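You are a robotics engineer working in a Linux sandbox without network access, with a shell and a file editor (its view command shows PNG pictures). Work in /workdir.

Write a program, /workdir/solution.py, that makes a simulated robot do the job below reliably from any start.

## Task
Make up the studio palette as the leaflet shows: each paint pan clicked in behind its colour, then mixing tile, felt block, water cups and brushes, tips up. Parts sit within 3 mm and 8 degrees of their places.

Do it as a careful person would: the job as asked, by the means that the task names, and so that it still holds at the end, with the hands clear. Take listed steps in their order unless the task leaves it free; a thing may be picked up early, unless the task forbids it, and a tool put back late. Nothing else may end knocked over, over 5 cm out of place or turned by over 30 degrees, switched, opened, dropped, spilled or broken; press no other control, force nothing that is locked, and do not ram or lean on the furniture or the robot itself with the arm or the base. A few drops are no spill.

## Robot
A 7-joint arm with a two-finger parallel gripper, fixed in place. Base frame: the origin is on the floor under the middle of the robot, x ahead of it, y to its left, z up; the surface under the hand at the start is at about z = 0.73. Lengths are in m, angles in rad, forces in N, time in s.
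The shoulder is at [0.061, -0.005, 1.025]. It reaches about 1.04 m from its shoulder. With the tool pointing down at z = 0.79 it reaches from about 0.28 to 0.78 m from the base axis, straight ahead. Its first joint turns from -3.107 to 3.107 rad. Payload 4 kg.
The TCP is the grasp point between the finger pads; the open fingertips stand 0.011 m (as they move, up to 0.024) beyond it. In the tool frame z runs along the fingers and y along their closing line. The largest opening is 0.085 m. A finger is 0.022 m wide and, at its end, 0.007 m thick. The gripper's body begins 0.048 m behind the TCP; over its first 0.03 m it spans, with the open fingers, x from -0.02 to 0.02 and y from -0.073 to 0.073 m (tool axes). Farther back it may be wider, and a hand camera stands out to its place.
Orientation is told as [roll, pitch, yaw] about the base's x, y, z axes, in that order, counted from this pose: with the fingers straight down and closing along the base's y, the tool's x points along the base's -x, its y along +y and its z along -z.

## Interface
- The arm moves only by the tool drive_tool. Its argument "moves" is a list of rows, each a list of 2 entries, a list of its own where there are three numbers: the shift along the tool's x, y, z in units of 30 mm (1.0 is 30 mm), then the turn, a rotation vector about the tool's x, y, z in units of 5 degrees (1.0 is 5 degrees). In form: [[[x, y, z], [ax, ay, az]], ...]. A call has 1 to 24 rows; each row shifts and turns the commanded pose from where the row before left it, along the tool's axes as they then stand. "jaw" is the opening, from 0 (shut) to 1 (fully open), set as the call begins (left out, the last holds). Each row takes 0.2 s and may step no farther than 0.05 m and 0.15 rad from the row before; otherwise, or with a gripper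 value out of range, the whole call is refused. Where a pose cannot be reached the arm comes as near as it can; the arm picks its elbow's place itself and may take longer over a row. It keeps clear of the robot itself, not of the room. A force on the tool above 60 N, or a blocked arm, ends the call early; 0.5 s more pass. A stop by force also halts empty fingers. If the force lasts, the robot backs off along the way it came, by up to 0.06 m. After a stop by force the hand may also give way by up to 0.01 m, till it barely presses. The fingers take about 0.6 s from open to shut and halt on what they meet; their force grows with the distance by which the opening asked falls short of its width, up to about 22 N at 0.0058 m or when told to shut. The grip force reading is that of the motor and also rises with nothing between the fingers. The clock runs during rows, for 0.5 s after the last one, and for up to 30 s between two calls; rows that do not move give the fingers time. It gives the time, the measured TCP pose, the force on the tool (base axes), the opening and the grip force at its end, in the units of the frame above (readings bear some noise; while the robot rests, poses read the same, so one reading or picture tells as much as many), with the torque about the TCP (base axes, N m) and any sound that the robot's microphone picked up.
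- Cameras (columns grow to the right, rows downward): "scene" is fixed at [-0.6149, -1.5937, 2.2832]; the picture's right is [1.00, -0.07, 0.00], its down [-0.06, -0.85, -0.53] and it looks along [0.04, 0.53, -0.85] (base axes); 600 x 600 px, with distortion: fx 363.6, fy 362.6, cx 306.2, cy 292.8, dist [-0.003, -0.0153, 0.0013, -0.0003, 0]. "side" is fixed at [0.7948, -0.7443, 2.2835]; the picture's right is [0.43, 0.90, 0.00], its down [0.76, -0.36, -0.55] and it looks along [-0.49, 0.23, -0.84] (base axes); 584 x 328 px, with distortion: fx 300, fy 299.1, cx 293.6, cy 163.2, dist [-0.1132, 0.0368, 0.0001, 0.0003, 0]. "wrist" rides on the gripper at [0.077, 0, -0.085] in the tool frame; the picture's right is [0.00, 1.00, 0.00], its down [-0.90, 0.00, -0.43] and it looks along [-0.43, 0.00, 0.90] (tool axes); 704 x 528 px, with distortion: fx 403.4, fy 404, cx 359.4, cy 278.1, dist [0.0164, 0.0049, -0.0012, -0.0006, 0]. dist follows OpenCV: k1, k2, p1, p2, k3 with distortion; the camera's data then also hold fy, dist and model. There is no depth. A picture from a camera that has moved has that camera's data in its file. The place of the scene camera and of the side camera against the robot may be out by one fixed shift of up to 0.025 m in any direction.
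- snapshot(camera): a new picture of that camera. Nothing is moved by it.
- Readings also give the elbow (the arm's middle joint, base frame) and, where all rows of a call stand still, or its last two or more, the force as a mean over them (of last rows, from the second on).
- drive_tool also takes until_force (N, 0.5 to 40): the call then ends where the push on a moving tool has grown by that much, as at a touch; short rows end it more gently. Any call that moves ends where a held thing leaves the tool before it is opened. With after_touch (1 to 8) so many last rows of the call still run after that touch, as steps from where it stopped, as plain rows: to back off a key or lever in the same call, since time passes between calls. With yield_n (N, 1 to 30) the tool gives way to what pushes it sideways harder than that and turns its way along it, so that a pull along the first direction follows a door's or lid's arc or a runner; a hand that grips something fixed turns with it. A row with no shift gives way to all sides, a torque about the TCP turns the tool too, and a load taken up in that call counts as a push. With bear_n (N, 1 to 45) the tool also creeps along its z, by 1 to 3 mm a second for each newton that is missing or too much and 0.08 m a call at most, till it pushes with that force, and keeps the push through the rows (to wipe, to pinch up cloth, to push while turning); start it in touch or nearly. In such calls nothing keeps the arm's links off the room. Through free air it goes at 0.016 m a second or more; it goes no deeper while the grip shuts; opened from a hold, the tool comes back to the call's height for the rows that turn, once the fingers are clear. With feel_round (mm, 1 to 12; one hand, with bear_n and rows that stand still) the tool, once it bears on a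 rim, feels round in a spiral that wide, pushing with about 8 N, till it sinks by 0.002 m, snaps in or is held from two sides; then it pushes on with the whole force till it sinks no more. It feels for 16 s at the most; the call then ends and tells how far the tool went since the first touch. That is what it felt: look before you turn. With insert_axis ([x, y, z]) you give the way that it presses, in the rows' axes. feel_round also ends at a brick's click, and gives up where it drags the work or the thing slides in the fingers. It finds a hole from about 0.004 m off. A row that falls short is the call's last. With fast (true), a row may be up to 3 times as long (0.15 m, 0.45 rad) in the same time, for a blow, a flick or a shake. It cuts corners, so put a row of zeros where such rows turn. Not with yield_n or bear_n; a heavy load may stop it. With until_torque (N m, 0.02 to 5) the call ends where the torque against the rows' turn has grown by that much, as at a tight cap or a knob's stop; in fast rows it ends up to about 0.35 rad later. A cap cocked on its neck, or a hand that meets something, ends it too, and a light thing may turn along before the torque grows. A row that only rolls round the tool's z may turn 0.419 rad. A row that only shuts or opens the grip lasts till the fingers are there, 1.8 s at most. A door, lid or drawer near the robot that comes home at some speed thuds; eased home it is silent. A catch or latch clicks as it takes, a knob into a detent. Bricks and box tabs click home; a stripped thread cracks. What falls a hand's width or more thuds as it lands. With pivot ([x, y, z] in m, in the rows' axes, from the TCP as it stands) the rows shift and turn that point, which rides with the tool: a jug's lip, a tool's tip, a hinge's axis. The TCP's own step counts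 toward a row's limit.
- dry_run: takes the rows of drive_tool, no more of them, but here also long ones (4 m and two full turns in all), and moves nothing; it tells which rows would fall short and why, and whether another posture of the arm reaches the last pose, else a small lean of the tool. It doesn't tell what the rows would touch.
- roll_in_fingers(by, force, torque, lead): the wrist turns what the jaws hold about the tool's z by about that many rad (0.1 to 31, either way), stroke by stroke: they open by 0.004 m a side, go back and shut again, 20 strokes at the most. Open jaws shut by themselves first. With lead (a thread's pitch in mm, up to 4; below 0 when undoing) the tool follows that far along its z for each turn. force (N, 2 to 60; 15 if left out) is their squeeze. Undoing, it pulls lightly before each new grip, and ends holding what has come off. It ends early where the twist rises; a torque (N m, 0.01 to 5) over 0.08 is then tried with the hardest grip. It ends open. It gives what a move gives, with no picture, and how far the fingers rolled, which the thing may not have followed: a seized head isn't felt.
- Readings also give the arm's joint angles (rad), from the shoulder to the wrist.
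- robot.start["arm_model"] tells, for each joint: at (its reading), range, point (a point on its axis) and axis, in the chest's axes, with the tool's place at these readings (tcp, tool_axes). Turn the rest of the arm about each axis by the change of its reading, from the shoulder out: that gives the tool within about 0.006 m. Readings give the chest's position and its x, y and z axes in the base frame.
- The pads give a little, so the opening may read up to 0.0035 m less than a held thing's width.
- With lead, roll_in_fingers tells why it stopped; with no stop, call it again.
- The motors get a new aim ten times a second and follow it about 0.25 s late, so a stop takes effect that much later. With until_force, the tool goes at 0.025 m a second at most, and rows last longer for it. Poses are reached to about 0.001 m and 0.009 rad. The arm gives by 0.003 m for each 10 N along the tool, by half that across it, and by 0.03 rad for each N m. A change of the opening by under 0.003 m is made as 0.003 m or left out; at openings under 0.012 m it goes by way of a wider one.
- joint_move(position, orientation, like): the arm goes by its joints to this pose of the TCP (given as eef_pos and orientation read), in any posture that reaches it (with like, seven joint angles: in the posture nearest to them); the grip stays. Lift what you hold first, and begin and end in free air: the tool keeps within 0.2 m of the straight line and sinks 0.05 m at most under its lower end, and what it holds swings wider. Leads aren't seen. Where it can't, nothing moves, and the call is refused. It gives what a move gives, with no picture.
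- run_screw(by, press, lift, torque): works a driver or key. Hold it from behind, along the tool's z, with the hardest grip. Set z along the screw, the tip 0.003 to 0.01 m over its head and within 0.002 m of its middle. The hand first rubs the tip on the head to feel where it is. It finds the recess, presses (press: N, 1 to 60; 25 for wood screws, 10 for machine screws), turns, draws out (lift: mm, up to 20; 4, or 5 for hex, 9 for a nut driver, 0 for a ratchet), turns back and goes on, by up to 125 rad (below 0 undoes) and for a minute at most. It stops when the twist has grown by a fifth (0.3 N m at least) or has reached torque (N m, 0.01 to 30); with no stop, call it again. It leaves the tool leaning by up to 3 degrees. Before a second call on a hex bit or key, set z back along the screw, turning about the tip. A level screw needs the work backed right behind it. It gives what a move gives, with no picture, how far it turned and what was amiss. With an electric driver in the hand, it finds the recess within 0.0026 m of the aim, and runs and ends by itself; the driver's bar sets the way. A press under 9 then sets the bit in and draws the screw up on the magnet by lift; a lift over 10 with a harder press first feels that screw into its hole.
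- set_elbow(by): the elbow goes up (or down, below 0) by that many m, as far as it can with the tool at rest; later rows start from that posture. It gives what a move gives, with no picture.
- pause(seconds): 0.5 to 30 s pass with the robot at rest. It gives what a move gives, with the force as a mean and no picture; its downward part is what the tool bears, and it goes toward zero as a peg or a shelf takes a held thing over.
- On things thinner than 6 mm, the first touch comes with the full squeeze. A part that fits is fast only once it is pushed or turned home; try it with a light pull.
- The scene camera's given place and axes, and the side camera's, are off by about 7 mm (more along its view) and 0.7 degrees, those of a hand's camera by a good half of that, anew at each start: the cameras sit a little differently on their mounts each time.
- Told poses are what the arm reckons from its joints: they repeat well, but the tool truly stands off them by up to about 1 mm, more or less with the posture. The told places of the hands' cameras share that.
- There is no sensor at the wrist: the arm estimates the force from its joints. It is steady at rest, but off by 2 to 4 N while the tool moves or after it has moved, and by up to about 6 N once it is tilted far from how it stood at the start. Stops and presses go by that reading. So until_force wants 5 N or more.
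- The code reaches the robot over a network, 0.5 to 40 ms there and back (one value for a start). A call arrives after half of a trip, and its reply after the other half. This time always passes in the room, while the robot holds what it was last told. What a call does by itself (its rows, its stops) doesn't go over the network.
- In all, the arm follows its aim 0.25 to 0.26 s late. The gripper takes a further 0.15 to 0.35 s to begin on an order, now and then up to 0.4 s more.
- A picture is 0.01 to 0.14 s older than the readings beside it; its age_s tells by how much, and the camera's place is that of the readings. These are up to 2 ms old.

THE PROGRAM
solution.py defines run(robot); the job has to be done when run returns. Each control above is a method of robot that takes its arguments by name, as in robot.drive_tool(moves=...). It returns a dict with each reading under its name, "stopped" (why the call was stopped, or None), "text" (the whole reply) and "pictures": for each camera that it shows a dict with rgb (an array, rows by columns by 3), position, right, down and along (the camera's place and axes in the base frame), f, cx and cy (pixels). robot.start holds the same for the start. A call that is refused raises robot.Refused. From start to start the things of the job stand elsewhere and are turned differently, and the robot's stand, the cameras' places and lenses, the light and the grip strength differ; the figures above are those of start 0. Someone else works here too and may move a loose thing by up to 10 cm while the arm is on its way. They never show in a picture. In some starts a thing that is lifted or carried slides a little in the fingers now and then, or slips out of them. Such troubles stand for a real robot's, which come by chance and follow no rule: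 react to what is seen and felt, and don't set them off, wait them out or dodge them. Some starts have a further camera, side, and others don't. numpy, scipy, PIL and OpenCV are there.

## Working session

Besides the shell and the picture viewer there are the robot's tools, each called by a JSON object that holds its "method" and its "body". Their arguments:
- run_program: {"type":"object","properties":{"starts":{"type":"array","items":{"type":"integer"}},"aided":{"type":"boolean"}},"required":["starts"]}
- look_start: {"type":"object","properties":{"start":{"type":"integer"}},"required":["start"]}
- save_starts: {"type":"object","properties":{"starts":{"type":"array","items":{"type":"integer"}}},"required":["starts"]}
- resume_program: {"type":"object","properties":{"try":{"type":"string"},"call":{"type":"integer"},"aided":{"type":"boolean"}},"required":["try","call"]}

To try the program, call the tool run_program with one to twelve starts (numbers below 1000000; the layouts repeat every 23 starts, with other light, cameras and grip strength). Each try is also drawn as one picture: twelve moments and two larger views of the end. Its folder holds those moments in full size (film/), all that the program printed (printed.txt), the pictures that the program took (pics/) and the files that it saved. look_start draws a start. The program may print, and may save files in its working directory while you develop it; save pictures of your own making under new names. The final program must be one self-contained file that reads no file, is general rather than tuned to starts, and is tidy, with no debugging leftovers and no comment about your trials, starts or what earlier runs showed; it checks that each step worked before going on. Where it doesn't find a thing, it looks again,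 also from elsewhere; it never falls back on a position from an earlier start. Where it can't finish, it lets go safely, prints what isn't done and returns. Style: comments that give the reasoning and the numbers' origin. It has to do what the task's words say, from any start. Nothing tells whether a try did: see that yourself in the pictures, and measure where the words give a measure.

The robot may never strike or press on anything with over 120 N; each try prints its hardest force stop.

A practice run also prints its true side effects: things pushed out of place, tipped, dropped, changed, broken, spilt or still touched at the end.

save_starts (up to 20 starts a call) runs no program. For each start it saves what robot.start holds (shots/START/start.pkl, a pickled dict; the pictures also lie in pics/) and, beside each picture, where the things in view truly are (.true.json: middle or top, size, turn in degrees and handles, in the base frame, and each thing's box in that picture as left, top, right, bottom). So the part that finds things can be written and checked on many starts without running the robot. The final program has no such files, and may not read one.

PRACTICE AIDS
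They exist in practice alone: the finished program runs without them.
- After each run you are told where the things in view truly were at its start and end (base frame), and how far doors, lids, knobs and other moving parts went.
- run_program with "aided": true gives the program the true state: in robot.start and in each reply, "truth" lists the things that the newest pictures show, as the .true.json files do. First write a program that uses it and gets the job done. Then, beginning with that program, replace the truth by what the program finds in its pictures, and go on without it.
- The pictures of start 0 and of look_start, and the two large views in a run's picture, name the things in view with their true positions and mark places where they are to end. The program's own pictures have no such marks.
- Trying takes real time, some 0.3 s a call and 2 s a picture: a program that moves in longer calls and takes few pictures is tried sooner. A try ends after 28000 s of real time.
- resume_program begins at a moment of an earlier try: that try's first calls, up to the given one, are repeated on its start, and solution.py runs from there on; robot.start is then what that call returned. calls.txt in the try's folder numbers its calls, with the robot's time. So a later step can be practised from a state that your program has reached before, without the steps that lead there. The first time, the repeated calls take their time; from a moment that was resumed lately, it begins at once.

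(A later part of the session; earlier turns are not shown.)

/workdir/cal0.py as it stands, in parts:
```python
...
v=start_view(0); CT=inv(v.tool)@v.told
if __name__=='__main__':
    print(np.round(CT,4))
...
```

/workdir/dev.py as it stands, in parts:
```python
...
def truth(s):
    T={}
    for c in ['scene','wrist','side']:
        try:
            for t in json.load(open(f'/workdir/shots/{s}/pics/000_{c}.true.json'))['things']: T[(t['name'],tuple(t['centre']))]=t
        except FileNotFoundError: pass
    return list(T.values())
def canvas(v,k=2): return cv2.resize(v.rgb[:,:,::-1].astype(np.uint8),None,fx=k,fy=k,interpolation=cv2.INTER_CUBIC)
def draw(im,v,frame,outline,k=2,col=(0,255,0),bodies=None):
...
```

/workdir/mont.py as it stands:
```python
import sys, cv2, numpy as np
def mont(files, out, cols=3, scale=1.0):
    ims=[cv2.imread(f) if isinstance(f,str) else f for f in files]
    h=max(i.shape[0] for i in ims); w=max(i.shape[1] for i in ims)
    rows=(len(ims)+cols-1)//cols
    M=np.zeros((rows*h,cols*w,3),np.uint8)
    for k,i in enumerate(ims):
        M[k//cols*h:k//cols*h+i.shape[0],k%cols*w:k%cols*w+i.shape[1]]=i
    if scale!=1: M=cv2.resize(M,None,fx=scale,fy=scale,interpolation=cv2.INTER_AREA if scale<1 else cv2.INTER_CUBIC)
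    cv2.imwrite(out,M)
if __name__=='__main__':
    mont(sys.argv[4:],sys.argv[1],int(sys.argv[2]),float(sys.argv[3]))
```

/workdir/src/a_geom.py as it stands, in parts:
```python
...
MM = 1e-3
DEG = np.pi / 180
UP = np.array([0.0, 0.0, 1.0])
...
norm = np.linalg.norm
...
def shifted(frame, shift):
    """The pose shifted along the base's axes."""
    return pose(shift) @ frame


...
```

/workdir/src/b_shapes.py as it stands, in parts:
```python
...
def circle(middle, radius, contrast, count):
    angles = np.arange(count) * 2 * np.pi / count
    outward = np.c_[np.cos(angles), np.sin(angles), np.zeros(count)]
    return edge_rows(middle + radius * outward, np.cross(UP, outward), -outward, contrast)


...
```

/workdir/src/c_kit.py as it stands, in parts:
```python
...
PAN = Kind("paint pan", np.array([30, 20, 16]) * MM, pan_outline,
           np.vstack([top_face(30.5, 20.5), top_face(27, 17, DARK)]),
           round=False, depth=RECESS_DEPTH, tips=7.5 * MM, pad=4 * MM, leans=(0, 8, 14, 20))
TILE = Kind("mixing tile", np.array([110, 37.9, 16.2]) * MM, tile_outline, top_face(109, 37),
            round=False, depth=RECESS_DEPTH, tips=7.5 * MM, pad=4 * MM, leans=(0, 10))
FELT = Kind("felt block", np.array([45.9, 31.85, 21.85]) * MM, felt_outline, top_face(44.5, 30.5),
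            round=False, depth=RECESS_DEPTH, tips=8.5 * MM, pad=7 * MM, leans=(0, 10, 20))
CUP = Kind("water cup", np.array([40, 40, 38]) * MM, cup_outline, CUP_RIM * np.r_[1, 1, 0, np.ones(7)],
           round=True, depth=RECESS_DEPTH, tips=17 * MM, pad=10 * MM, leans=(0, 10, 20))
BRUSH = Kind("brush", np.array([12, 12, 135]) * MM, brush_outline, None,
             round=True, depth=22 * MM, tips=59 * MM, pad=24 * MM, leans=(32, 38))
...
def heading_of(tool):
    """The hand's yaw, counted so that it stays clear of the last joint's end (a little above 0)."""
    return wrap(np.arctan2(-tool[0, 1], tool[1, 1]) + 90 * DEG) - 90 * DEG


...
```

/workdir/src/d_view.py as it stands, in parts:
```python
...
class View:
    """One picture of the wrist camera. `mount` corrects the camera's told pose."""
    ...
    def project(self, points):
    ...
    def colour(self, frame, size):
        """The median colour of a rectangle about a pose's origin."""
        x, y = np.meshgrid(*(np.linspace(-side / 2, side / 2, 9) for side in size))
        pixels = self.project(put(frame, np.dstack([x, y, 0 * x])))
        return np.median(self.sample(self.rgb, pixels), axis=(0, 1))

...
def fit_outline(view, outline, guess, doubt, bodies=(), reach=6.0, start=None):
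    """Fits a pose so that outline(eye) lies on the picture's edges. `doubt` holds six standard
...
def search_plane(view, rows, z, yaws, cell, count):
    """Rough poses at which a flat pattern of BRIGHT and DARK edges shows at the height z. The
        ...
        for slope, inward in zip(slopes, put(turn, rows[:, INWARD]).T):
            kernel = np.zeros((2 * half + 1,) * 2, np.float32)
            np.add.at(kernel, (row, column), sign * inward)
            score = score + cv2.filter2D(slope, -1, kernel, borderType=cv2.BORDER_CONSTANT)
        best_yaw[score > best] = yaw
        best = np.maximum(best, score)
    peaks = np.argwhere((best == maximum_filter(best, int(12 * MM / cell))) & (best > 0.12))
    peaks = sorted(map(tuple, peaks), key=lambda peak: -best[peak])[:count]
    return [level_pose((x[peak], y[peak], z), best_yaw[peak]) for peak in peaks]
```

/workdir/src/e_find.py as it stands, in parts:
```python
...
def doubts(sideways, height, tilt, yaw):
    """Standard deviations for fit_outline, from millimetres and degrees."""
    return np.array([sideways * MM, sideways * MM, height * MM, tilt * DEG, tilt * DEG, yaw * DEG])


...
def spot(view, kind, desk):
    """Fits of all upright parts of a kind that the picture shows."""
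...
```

```bash
cd /workdir && cat > t4.py <<'EOF'
from dev import *
import time,sys
def SV(s): return [View(p,np.eye(4),T,w) for p,T,w in pickle.load(open(f'runs/008_start{s}/log.pkl','rb'))]
if __name__=='__main__':
    mont([SV(s)[i].rgb[:,:,::-1].astype(np.uint8) for i in (0,2) for s in (1,3,4,5,6,8,9,10)],'v/a.png',4,.7)
    names={PAN:'pan',TILE:'tile',FELT:'felt',CUP:'cup',BRUSH:'brush'}
    for s in range(1,13):
        V=SV(s); tr=truth(s); out=f'{s}: '
        for K,n in names.items():
            t=time.time(); good=[];bad=[]
            T=np.array([x['centre'][:2] for x in tr if n in x['name'] and 'stand' not in x['name']])
            if K is PAN:
                o=[x['centre'] for x in tr if 'orange' in x['name']][0]; T=np.array([(o[0]+.058*i,o[1]+.056*j) for i in range(4) for j in range(3)])
            best=np.zeros(len(T))
            for v in V:
                for f in spot(v,K,.73):
                    d=norm(T-f.frame[:2,3],axis=1)
                    if f.in_view<.75: continue
                    if d.min()<.012: best[d.argmin()]=max(best[d.argmin()],f.agreement)
                    elif abs(f.frame[2,3]-.737)<.022: bad.append((round(f.agreement,2),*np.round(f.frame[:3,3],2).tolist()))
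            out+=f'{n} min {best.min():.2f} bad {max(bad,default=0)} {time.time()-t:.0f}s | '
        print(out.replace('np.float64',''))
EOF
python t4.py
```

```text
1: pan min 0.92 bad ((0.59), 0.51, 0.3, 0.73) 5s | tile min 1.00 bad ((0.71), 0.63, 0.18, 0.74) 3s | felt min 1.00 bad ((0.78), 0.54, -0.18, 0.75) 1s | cup min 0.84 bad ((0.29), 0.51, 0.05, 0.73) 0s | brush min 1.00 bad ((1.0), 0.69, -0.24, 0.72) 0s | 
2: pan min 0.00 bad ((0.6), 0.51, 0.3, 0.73) 5s | tile min 0.89 bad ((0.69), 0.58, -0.25, 0.72) 3s | felt min 1.00 bad ((0.76), 0.62, -0.06, 0.73) 1s | cup min 0.86 bad ((0.29), 0.79, -0.1, 0.73) 0s | brush min 0.00 bad ((1.0), 0.71, -0.25, 0.72) 0s | 
3: pan min 0.88 bad ((0.64), 0.83, -0.08, 0.72) 8s | tile min 0.89 bad ((0.7), 0.57, -0.24, 0.73) 5s | felt min 1.00 bad ((0.87), 0.62, -0.05, 0.74) 2s | cup min 0.89 bad ((0.33), 0.49, -0.23, 0.75) 1s | brush min 1.00 bad ((0.31), 0.52, 0.13, 0.75) 0s | 
4: pan min 0.83 bad ((0.64), 0.51, 0.2, 0.74) 8s | tile min 0.79 bad ((0.76), 0.57, 0.14, 0.72) 5s | felt min 0.95 bad ((0.71), 0.59, -0.28, 0.75) 2s | cup min 0.90 bad ((0.36), 0.61, 0.53, 0.73) 1s | brush min 0.00 bad ((0.97), 0.71, -0.37, 0.73) 0s | 
5: pan min 0.87 bad ((0.65), 0.81, -0.06, 0.73) 8s | tile min 0.95 bad ((0.69), 0.72, -0.24, 0.73) 5s | felt min 1.00 bad ((0.76), 0.64, -0.06, 0.73) 2s | cup min 0.85 bad ((0.29), 0.6, -0.08, 0.74) 1s | brush min 0.99 bad ((0.37), 0.76, -0.01, 0.73) 0s | 
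6: pan min 0.92 bad ((0.57), 0.83, -0.01, 0.72) 8s | tile min 0.96 bad ((0.69), 0.71, -0.24, 0.73) 4s | felt min 1.00 bad ((0.81), 0.57, -0.18, 0.75) 2s | cup min 0.85 bad ((0.39), 0.78, -0.01, 0.73) 1s | brush min 1.00 bad ((0.32), 0.53, 0.08, 0.73) 0s | 
7: pan min 0.90 bad ((0.62), 0.51, 0.3, 0.74) 8s | tile min 0.93 bad ((0.7), 0.71, 0.37, 0.74) 5s | felt min 1.00 bad ((0.76), 0.63, -0.06, 0.74) 2s | cup min 0.83 bad ((0.29), 0.6, -0.07, 0.73) 1s | brush min 0.00 bad ((1.0), 0.71, -0.24, 0.73) 0s | 
8: pan min 0.88 bad ((0.64), 0.55, 0.19, 0.73) 7s | tile min 0.92 bad ((0.68), 0.58, -0.18, 0.73) 5s | felt min 1.00 bad ((0.79), 0.6, -0.07, 0.73) 2s | cup min 0.87 bad ((0.33), 0.56, -0.08, 0.73) 1s | brush min 1.00 bad ((1.0), 0.71, -0.24, 0.73) 0s | 
9: pan min 0.66 bad ((0.57), 0.58, 0.2, 0.72) 8s | tile min 0.88 bad ((0.76), 0.56, 0.22, 0.74) 5s | felt min 1.00 bad ((0.72), 0.62, -0.07, 0.74) 2s | cup min 0.86 bad ((0.29), 0.61, -0.08, 0.73) 1s | brush min 0.00 bad ((1.0), 0.71, -0.25, 0.72) 0s | 
10: pan min 0.77 bad ((0.53), 0.55, 0.18, 0.76) 7s | tile min 1.00 bad ((0.72), 0.55, -0.24, 0.73) 5s | felt min 1.00 bad ((0.74), 0.64, -0.06, 0.74) 2s | cup min 0.86 bad ((0.32), 0.47, -0.22, 0.75) 1s | brush min 0.92 bad ((1.0), 0.68, -0.23, 0.72) 0s | 
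11: pan min 0.82 bad ((0.68), 0.82, -0.15, 0.73) 9s | tile min 0.89 bad ((0.71), 0.58, -0.34, 0.74) 5s | felt min 0.98 bad ((0.74), 0.62, -0.14, 0.75) 3s | cup min 0.85 bad ((0.39), 0.81, 0.0, 0.73) 1s | brush min 1.00 bad ((0.32), 0.53, -0.02, 0.72) 0s | 
12: pan min 0.68 bad ((0.54), 0.83, -0.05, 0.72) 9s | tile min 0.86 bad ((0.69), 0.71, -0.23, 0.72) 6s | felt min 1.00 bad ((0.76), 0.7, 0.3, 0.73) 2s | cup min 0.82 bad ((0.26), 0.69, 0.33, 0.73) 1s | brush min 0.00 bad ((0.93), 0.7, -0.17, 0.72) 0s | 
```

View /workdir/v/a.png

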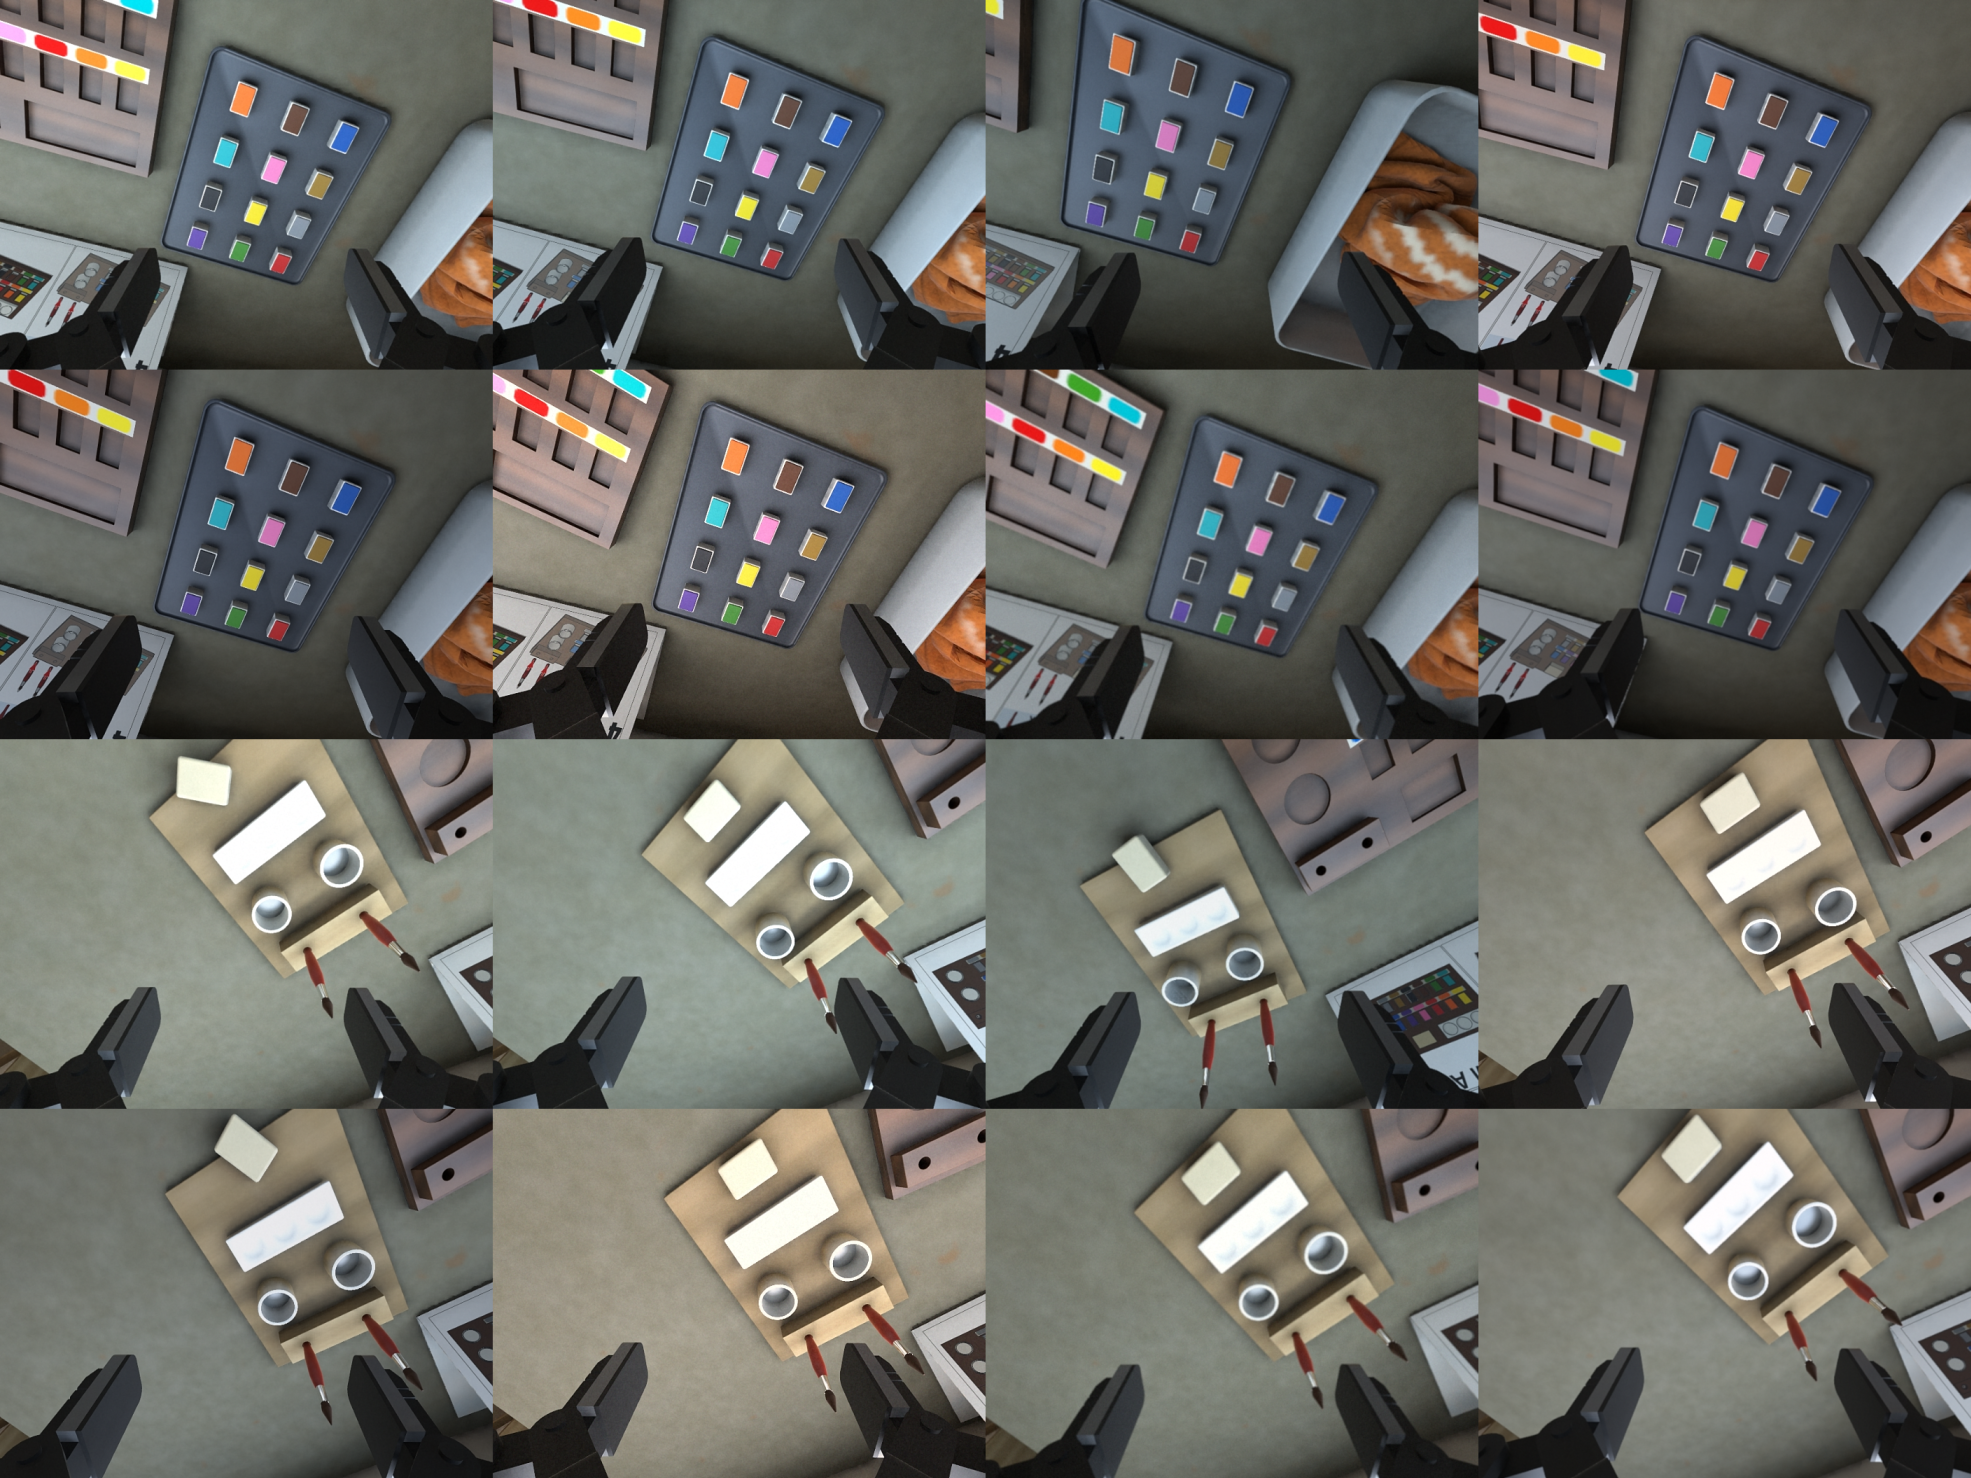

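```bash
cd /workdir && cat > t5.py <<'EOF'
from t4 import *
ims=[]
for s in (2,9,12):
    v=SV(s)[0]; im=canvas(v,3)
    for f in spot(v,PAN,.73):
        if f.agreement>.5:
            draw(im,v,f.frame,PAN.outline,3,bodies=v.hand); u=v.project(f.frame[:3,3])*3
            cv2.putText(im,f'{f.agreement:.2f} {f.frame[2,3]*1e3-734:.0f}',(int(u[0])-40,int(u[1])-50),0,.7,(255,255,255),2)
    ims.append(im[150:1300,700:1700]); print(np.round(v.tool[:3,3],3),heading_of(v.tool)/DEG)
mont(ims,'v/a.png',3,.66)
EOF
python t5.py
```

```text
[0.572 0.33  0.95 ] 19.88163549103954
[0.571 0.33  0.95 ] 19.99622705006574
[0.571 0.33  0.95 ] 19.76727311528424
```

View /workdir/v/a.png

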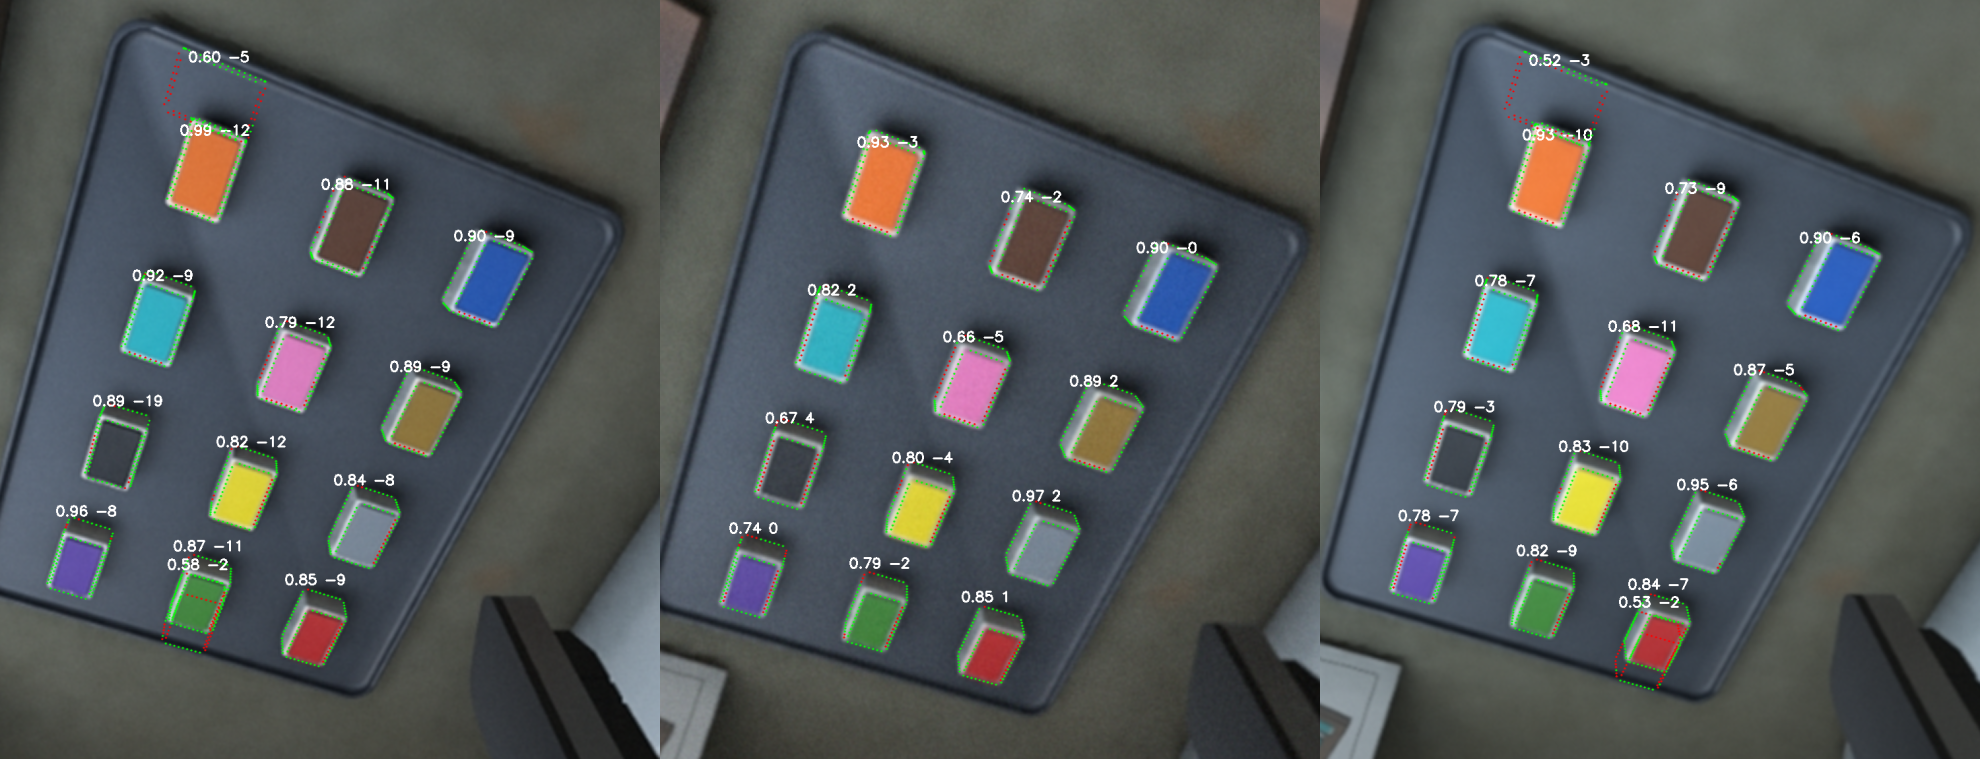

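```bash
cd /workdir && sed -i 's/    return \[level_pose((x\[peak\], y\[peak\], z), best_yaw\[peak\]) for peak in peaks\]/    return [(level_pose((x[peak], y[peak], z), best_yaw[peak]), best[peak]) for peak in peaks]/' src/d_view.py && cat > t6.py <<'EOF'
from t4 import *
names={PAN:'pan',TILE:'tile',FELT:'felt',CUP:'cup'}
R={n:[] for n in names.values()}
for s in range(1,13):
    V=SV(s); tr=truth(s)
    for K,n in names.items():
        T=np.array([x['centre'][:2] for x in tr if n in x['name'] and 'stand' not in x['name']])
        if K is PAN:
            o=[x['centre'] for x in tr if 'orange' in x['name']][0]; T=np.array([(o[0]+.058*i,o[1]+.056*j) for i in range(4) for j in range(3)])
        for vi,v in enumerate(V):
            yaws = [0.0] if K.round else np.arange(-np.pi / 2, np.pi / 2, 2.5 * MM / K.size[0])
            for top,sc in search_plane(v,K.face,.734+K.size[2],yaws,1*MM if K.size[0]<.042 else 2*MM,20 if K is PAN else 4):
                f=fit_outline(v,K.outline,shifted(top,-UP*K.size[2]),doubts(4,4,.2,5),v.hand,4)
                d=norm(T-f.frame[:2,3],axis=1).min()
                tp=shifted(f.frame,UP*K.size[2]); w=v.colour(tp,K.size[:2]*.7).min()
                R[n].append((sc,f.agreement,d,f.in_view,w/np.median(v.whiteness),s,vi))
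pickle.dump(R,open('R.pkl','wb'))
im=[]
for n,r in R.items():
    c=np.full((500,500,3),255,np.uint8)
    for g in range(1,10): cv2.line(c,(g*50,0),(g*50,500),(220,)*3); cv2.line(c,(0,g*50),(500,g*50),(220,)*3)
    for sc,a,d,iv,w,s,vi in r:
        if iv>.8: cv2.circle(c,(int(sc*500),int(495-a*490)),3,(0,160,0) if d<.01 else (255,150,0) if d<.03 else (0,0,255),-1)
    cv2.putText(c,n,(10,480),0,1,(0,0,0)); im.append(c)
mont(im,'v/a.png',4,1)
EOF
python t6.py
```

```text
(no output)
```

View /workdir/v/a.png

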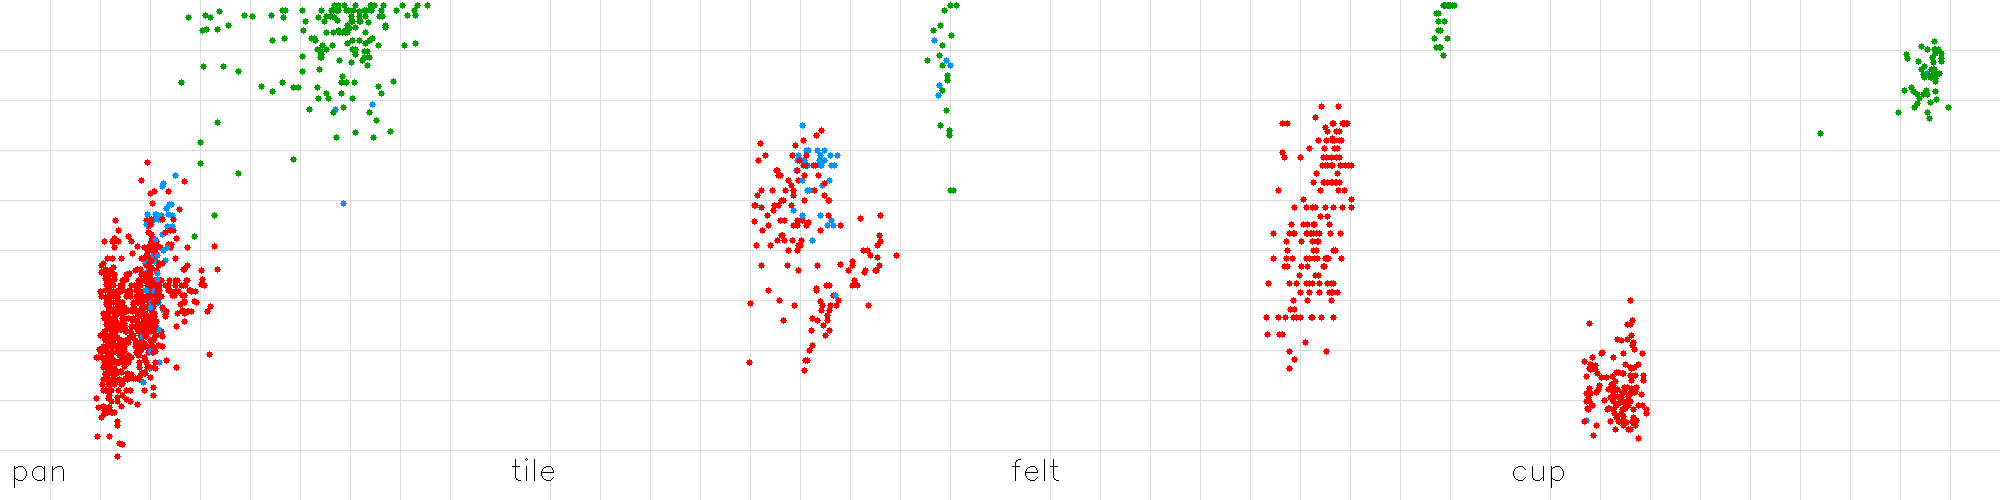

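```bash
cd /workdir && python -c "
from dev import *
for s in range(23):
    tr=truth(s); g=lambda n:[tuple(t['centre'][:2]) for t in tr if n in t['name']]
    print(s,g('palette'),tr[0]['yaw'],g('orange'),g('mop'),g('cup'))
print(set(t['name'] for s in range(23) for t in truth(s)))
print([t for s in range(23) for t in truth(s) if not any(k in t['name'] for k in ('pan','cup','mop','felt','tile','palette'))][:8])
"
```

```text
0 [(0.566, 0.063)] -93.0 [(0.528, 0.304)] [(0.709, -0.196), (0.703, -0.266)] [(0.666, -0.184), (0.64, -0.265)]
1 [(0.564, 0.071)] -87.0 [(0.528, 0.304)] [(0.67, -0.232)] [(0.602, -0.162), (0.608, -0.242)]
2 [(0.54, 0.071)] -88.0 [(0.528, 0.304)] [(0.692, -0.17), (0.695, -0.24)] [(0.629, -0.168), (0.632, -0.248)]
3 [(0.542, 0.074)] -85.0 [(0.528, 0.304)] [(0.681, -0.164), (0.695, -0.232)] [(0.618, -0.171), (0.648, -0.249)]
4 [(0.543, -0.034)] -91.0 [(0.528, 0.204)] [(0.711, -0.295), (0.702, -0.364)] [(0.649, -0.282), (0.639, -0.362)]
5 [(0.565, 0.057)] -86.0 [(0.528, 0.304)] [(0.703, -0.17), (0.703, -0.24)] [(0.652, -0.168), (0.64, -0.245)]
6 [(0.551, 0.066)] -91.0 [(0.528, 0.304)] [(0.706, -0.178), (0.702, -0.248)] [(0.643, -0.169), (0.639, -0.249)]
7 [(0.547, 0.069)] -88.0 [(0.528, 0.304)] [(0.676, -0.162), (0.693, -0.23)] [(0.613, -0.173), (0.646, -0.247)]
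8 [(0.555, 0.065)] -99.0 [(0.528, 0.304)] [(0.703, -0.17)] [(0.64, -0.165), (0.64, -0.245)]
9 [(0.567, 0.069)] -98.0 [(0.528, 0.304)] [(0.677, -0.167), (0.685, -0.237)] [(0.613, -0.169), (0.623, -0.249)]
10 [(0.567, 0.07)] -90.0 [(0.528, 0.304)] [(0.655, -0.162), (0.668, -0.231)] [(0.592, -0.168), (0.607, -0.247)]
11 [(0.551, -0.044)] -87.0 [(0.528, 0.204)] [(0.709, -0.295), (0.705, -0.365)] [(0.647, -0.286), (0.652, -0.349)]
12 [(0.54, 0.073)] -93.0 [(0.528, 0.304)] [(0.688, -0.166), (0.693, -0.236)] [(0.63, -0.156), (0.63, -0.245)]
13 [(0.551, 0.077)] -97.0 [(0.528, 0.304)] [(0.684, -0.164), (0.695, -0.233)] [(0.621, -0.169), (0.634, -0.248)]
14 [(0.545, 0.011)] -87.0 [(0.528, 0.254)] [(0.702, -0.223), (0.707, -0.293)] [(0.652, -0.23), (0.644, -0.302)]
15 [(0.541, 0.015)] -84.0 [(0.528, 0.254)] [(0.708, -0.245), (0.708, -0.315)] [(0.645, -0.239), (0.645, -0.319)]
16 [(0.618, -0.039)] -82.0 [(0.578, 0.204)] [(0.753, -0.27), (0.753, -0.34)] [(0.69, -0.265), (0.69, -0.345)]
17 [(0.539, 0.072)] -85.0 [(0.528, 0.304)] [(0.685, -0.171), (0.691, -0.24)] [(0.622, -0.171), (0.629, -0.251)]
18 [(0.542, 0.07)] -103.0 [(0.528, 0.304)] [(0.703, -0.17), (0.703, -0.24)] [(0.64, -0.165), (0.64, -0.245)]
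19 [(0.541, -0.028)] -86.0 [(0.528, 0.204)] [(0.692, -0.273), (0.688, -0.343)] [(0.629, -0.265), (0.624, -0.345)]
20 [(0.557, 0.026)] -83.0 [(0.528, 0.254)] [(0.705, -0.268), (0.686, -0.335)] [(0.655, -0.255), (0.624, -0.322)]
21 [(0.544, 0.072)] -103.0 [(0.528, 0.304)] [(0.703, -0.17), (0.703, -0.24)] [(0.64, -0.165), (0.64, -0.245)]
22 [(0.543, 0.064)] -85.0 [(0.528, 0.304)] [(0.693, -0.175), (0.704, -0.244)] [(0.639, -0.163), (0.642, -0.259)]
{'brown paint pan', 'purple paint pan', 'yellow paint pan', 'orange paint pan', 'mop brush', 'blue paint pan', 'teal paint pan', 'studio palette', 'black paint pan', 'water cup', 'pink paint pan', 'green paint pan', 'felt blotting block', 'mixing tile', 'red paint pan'}
[]
```

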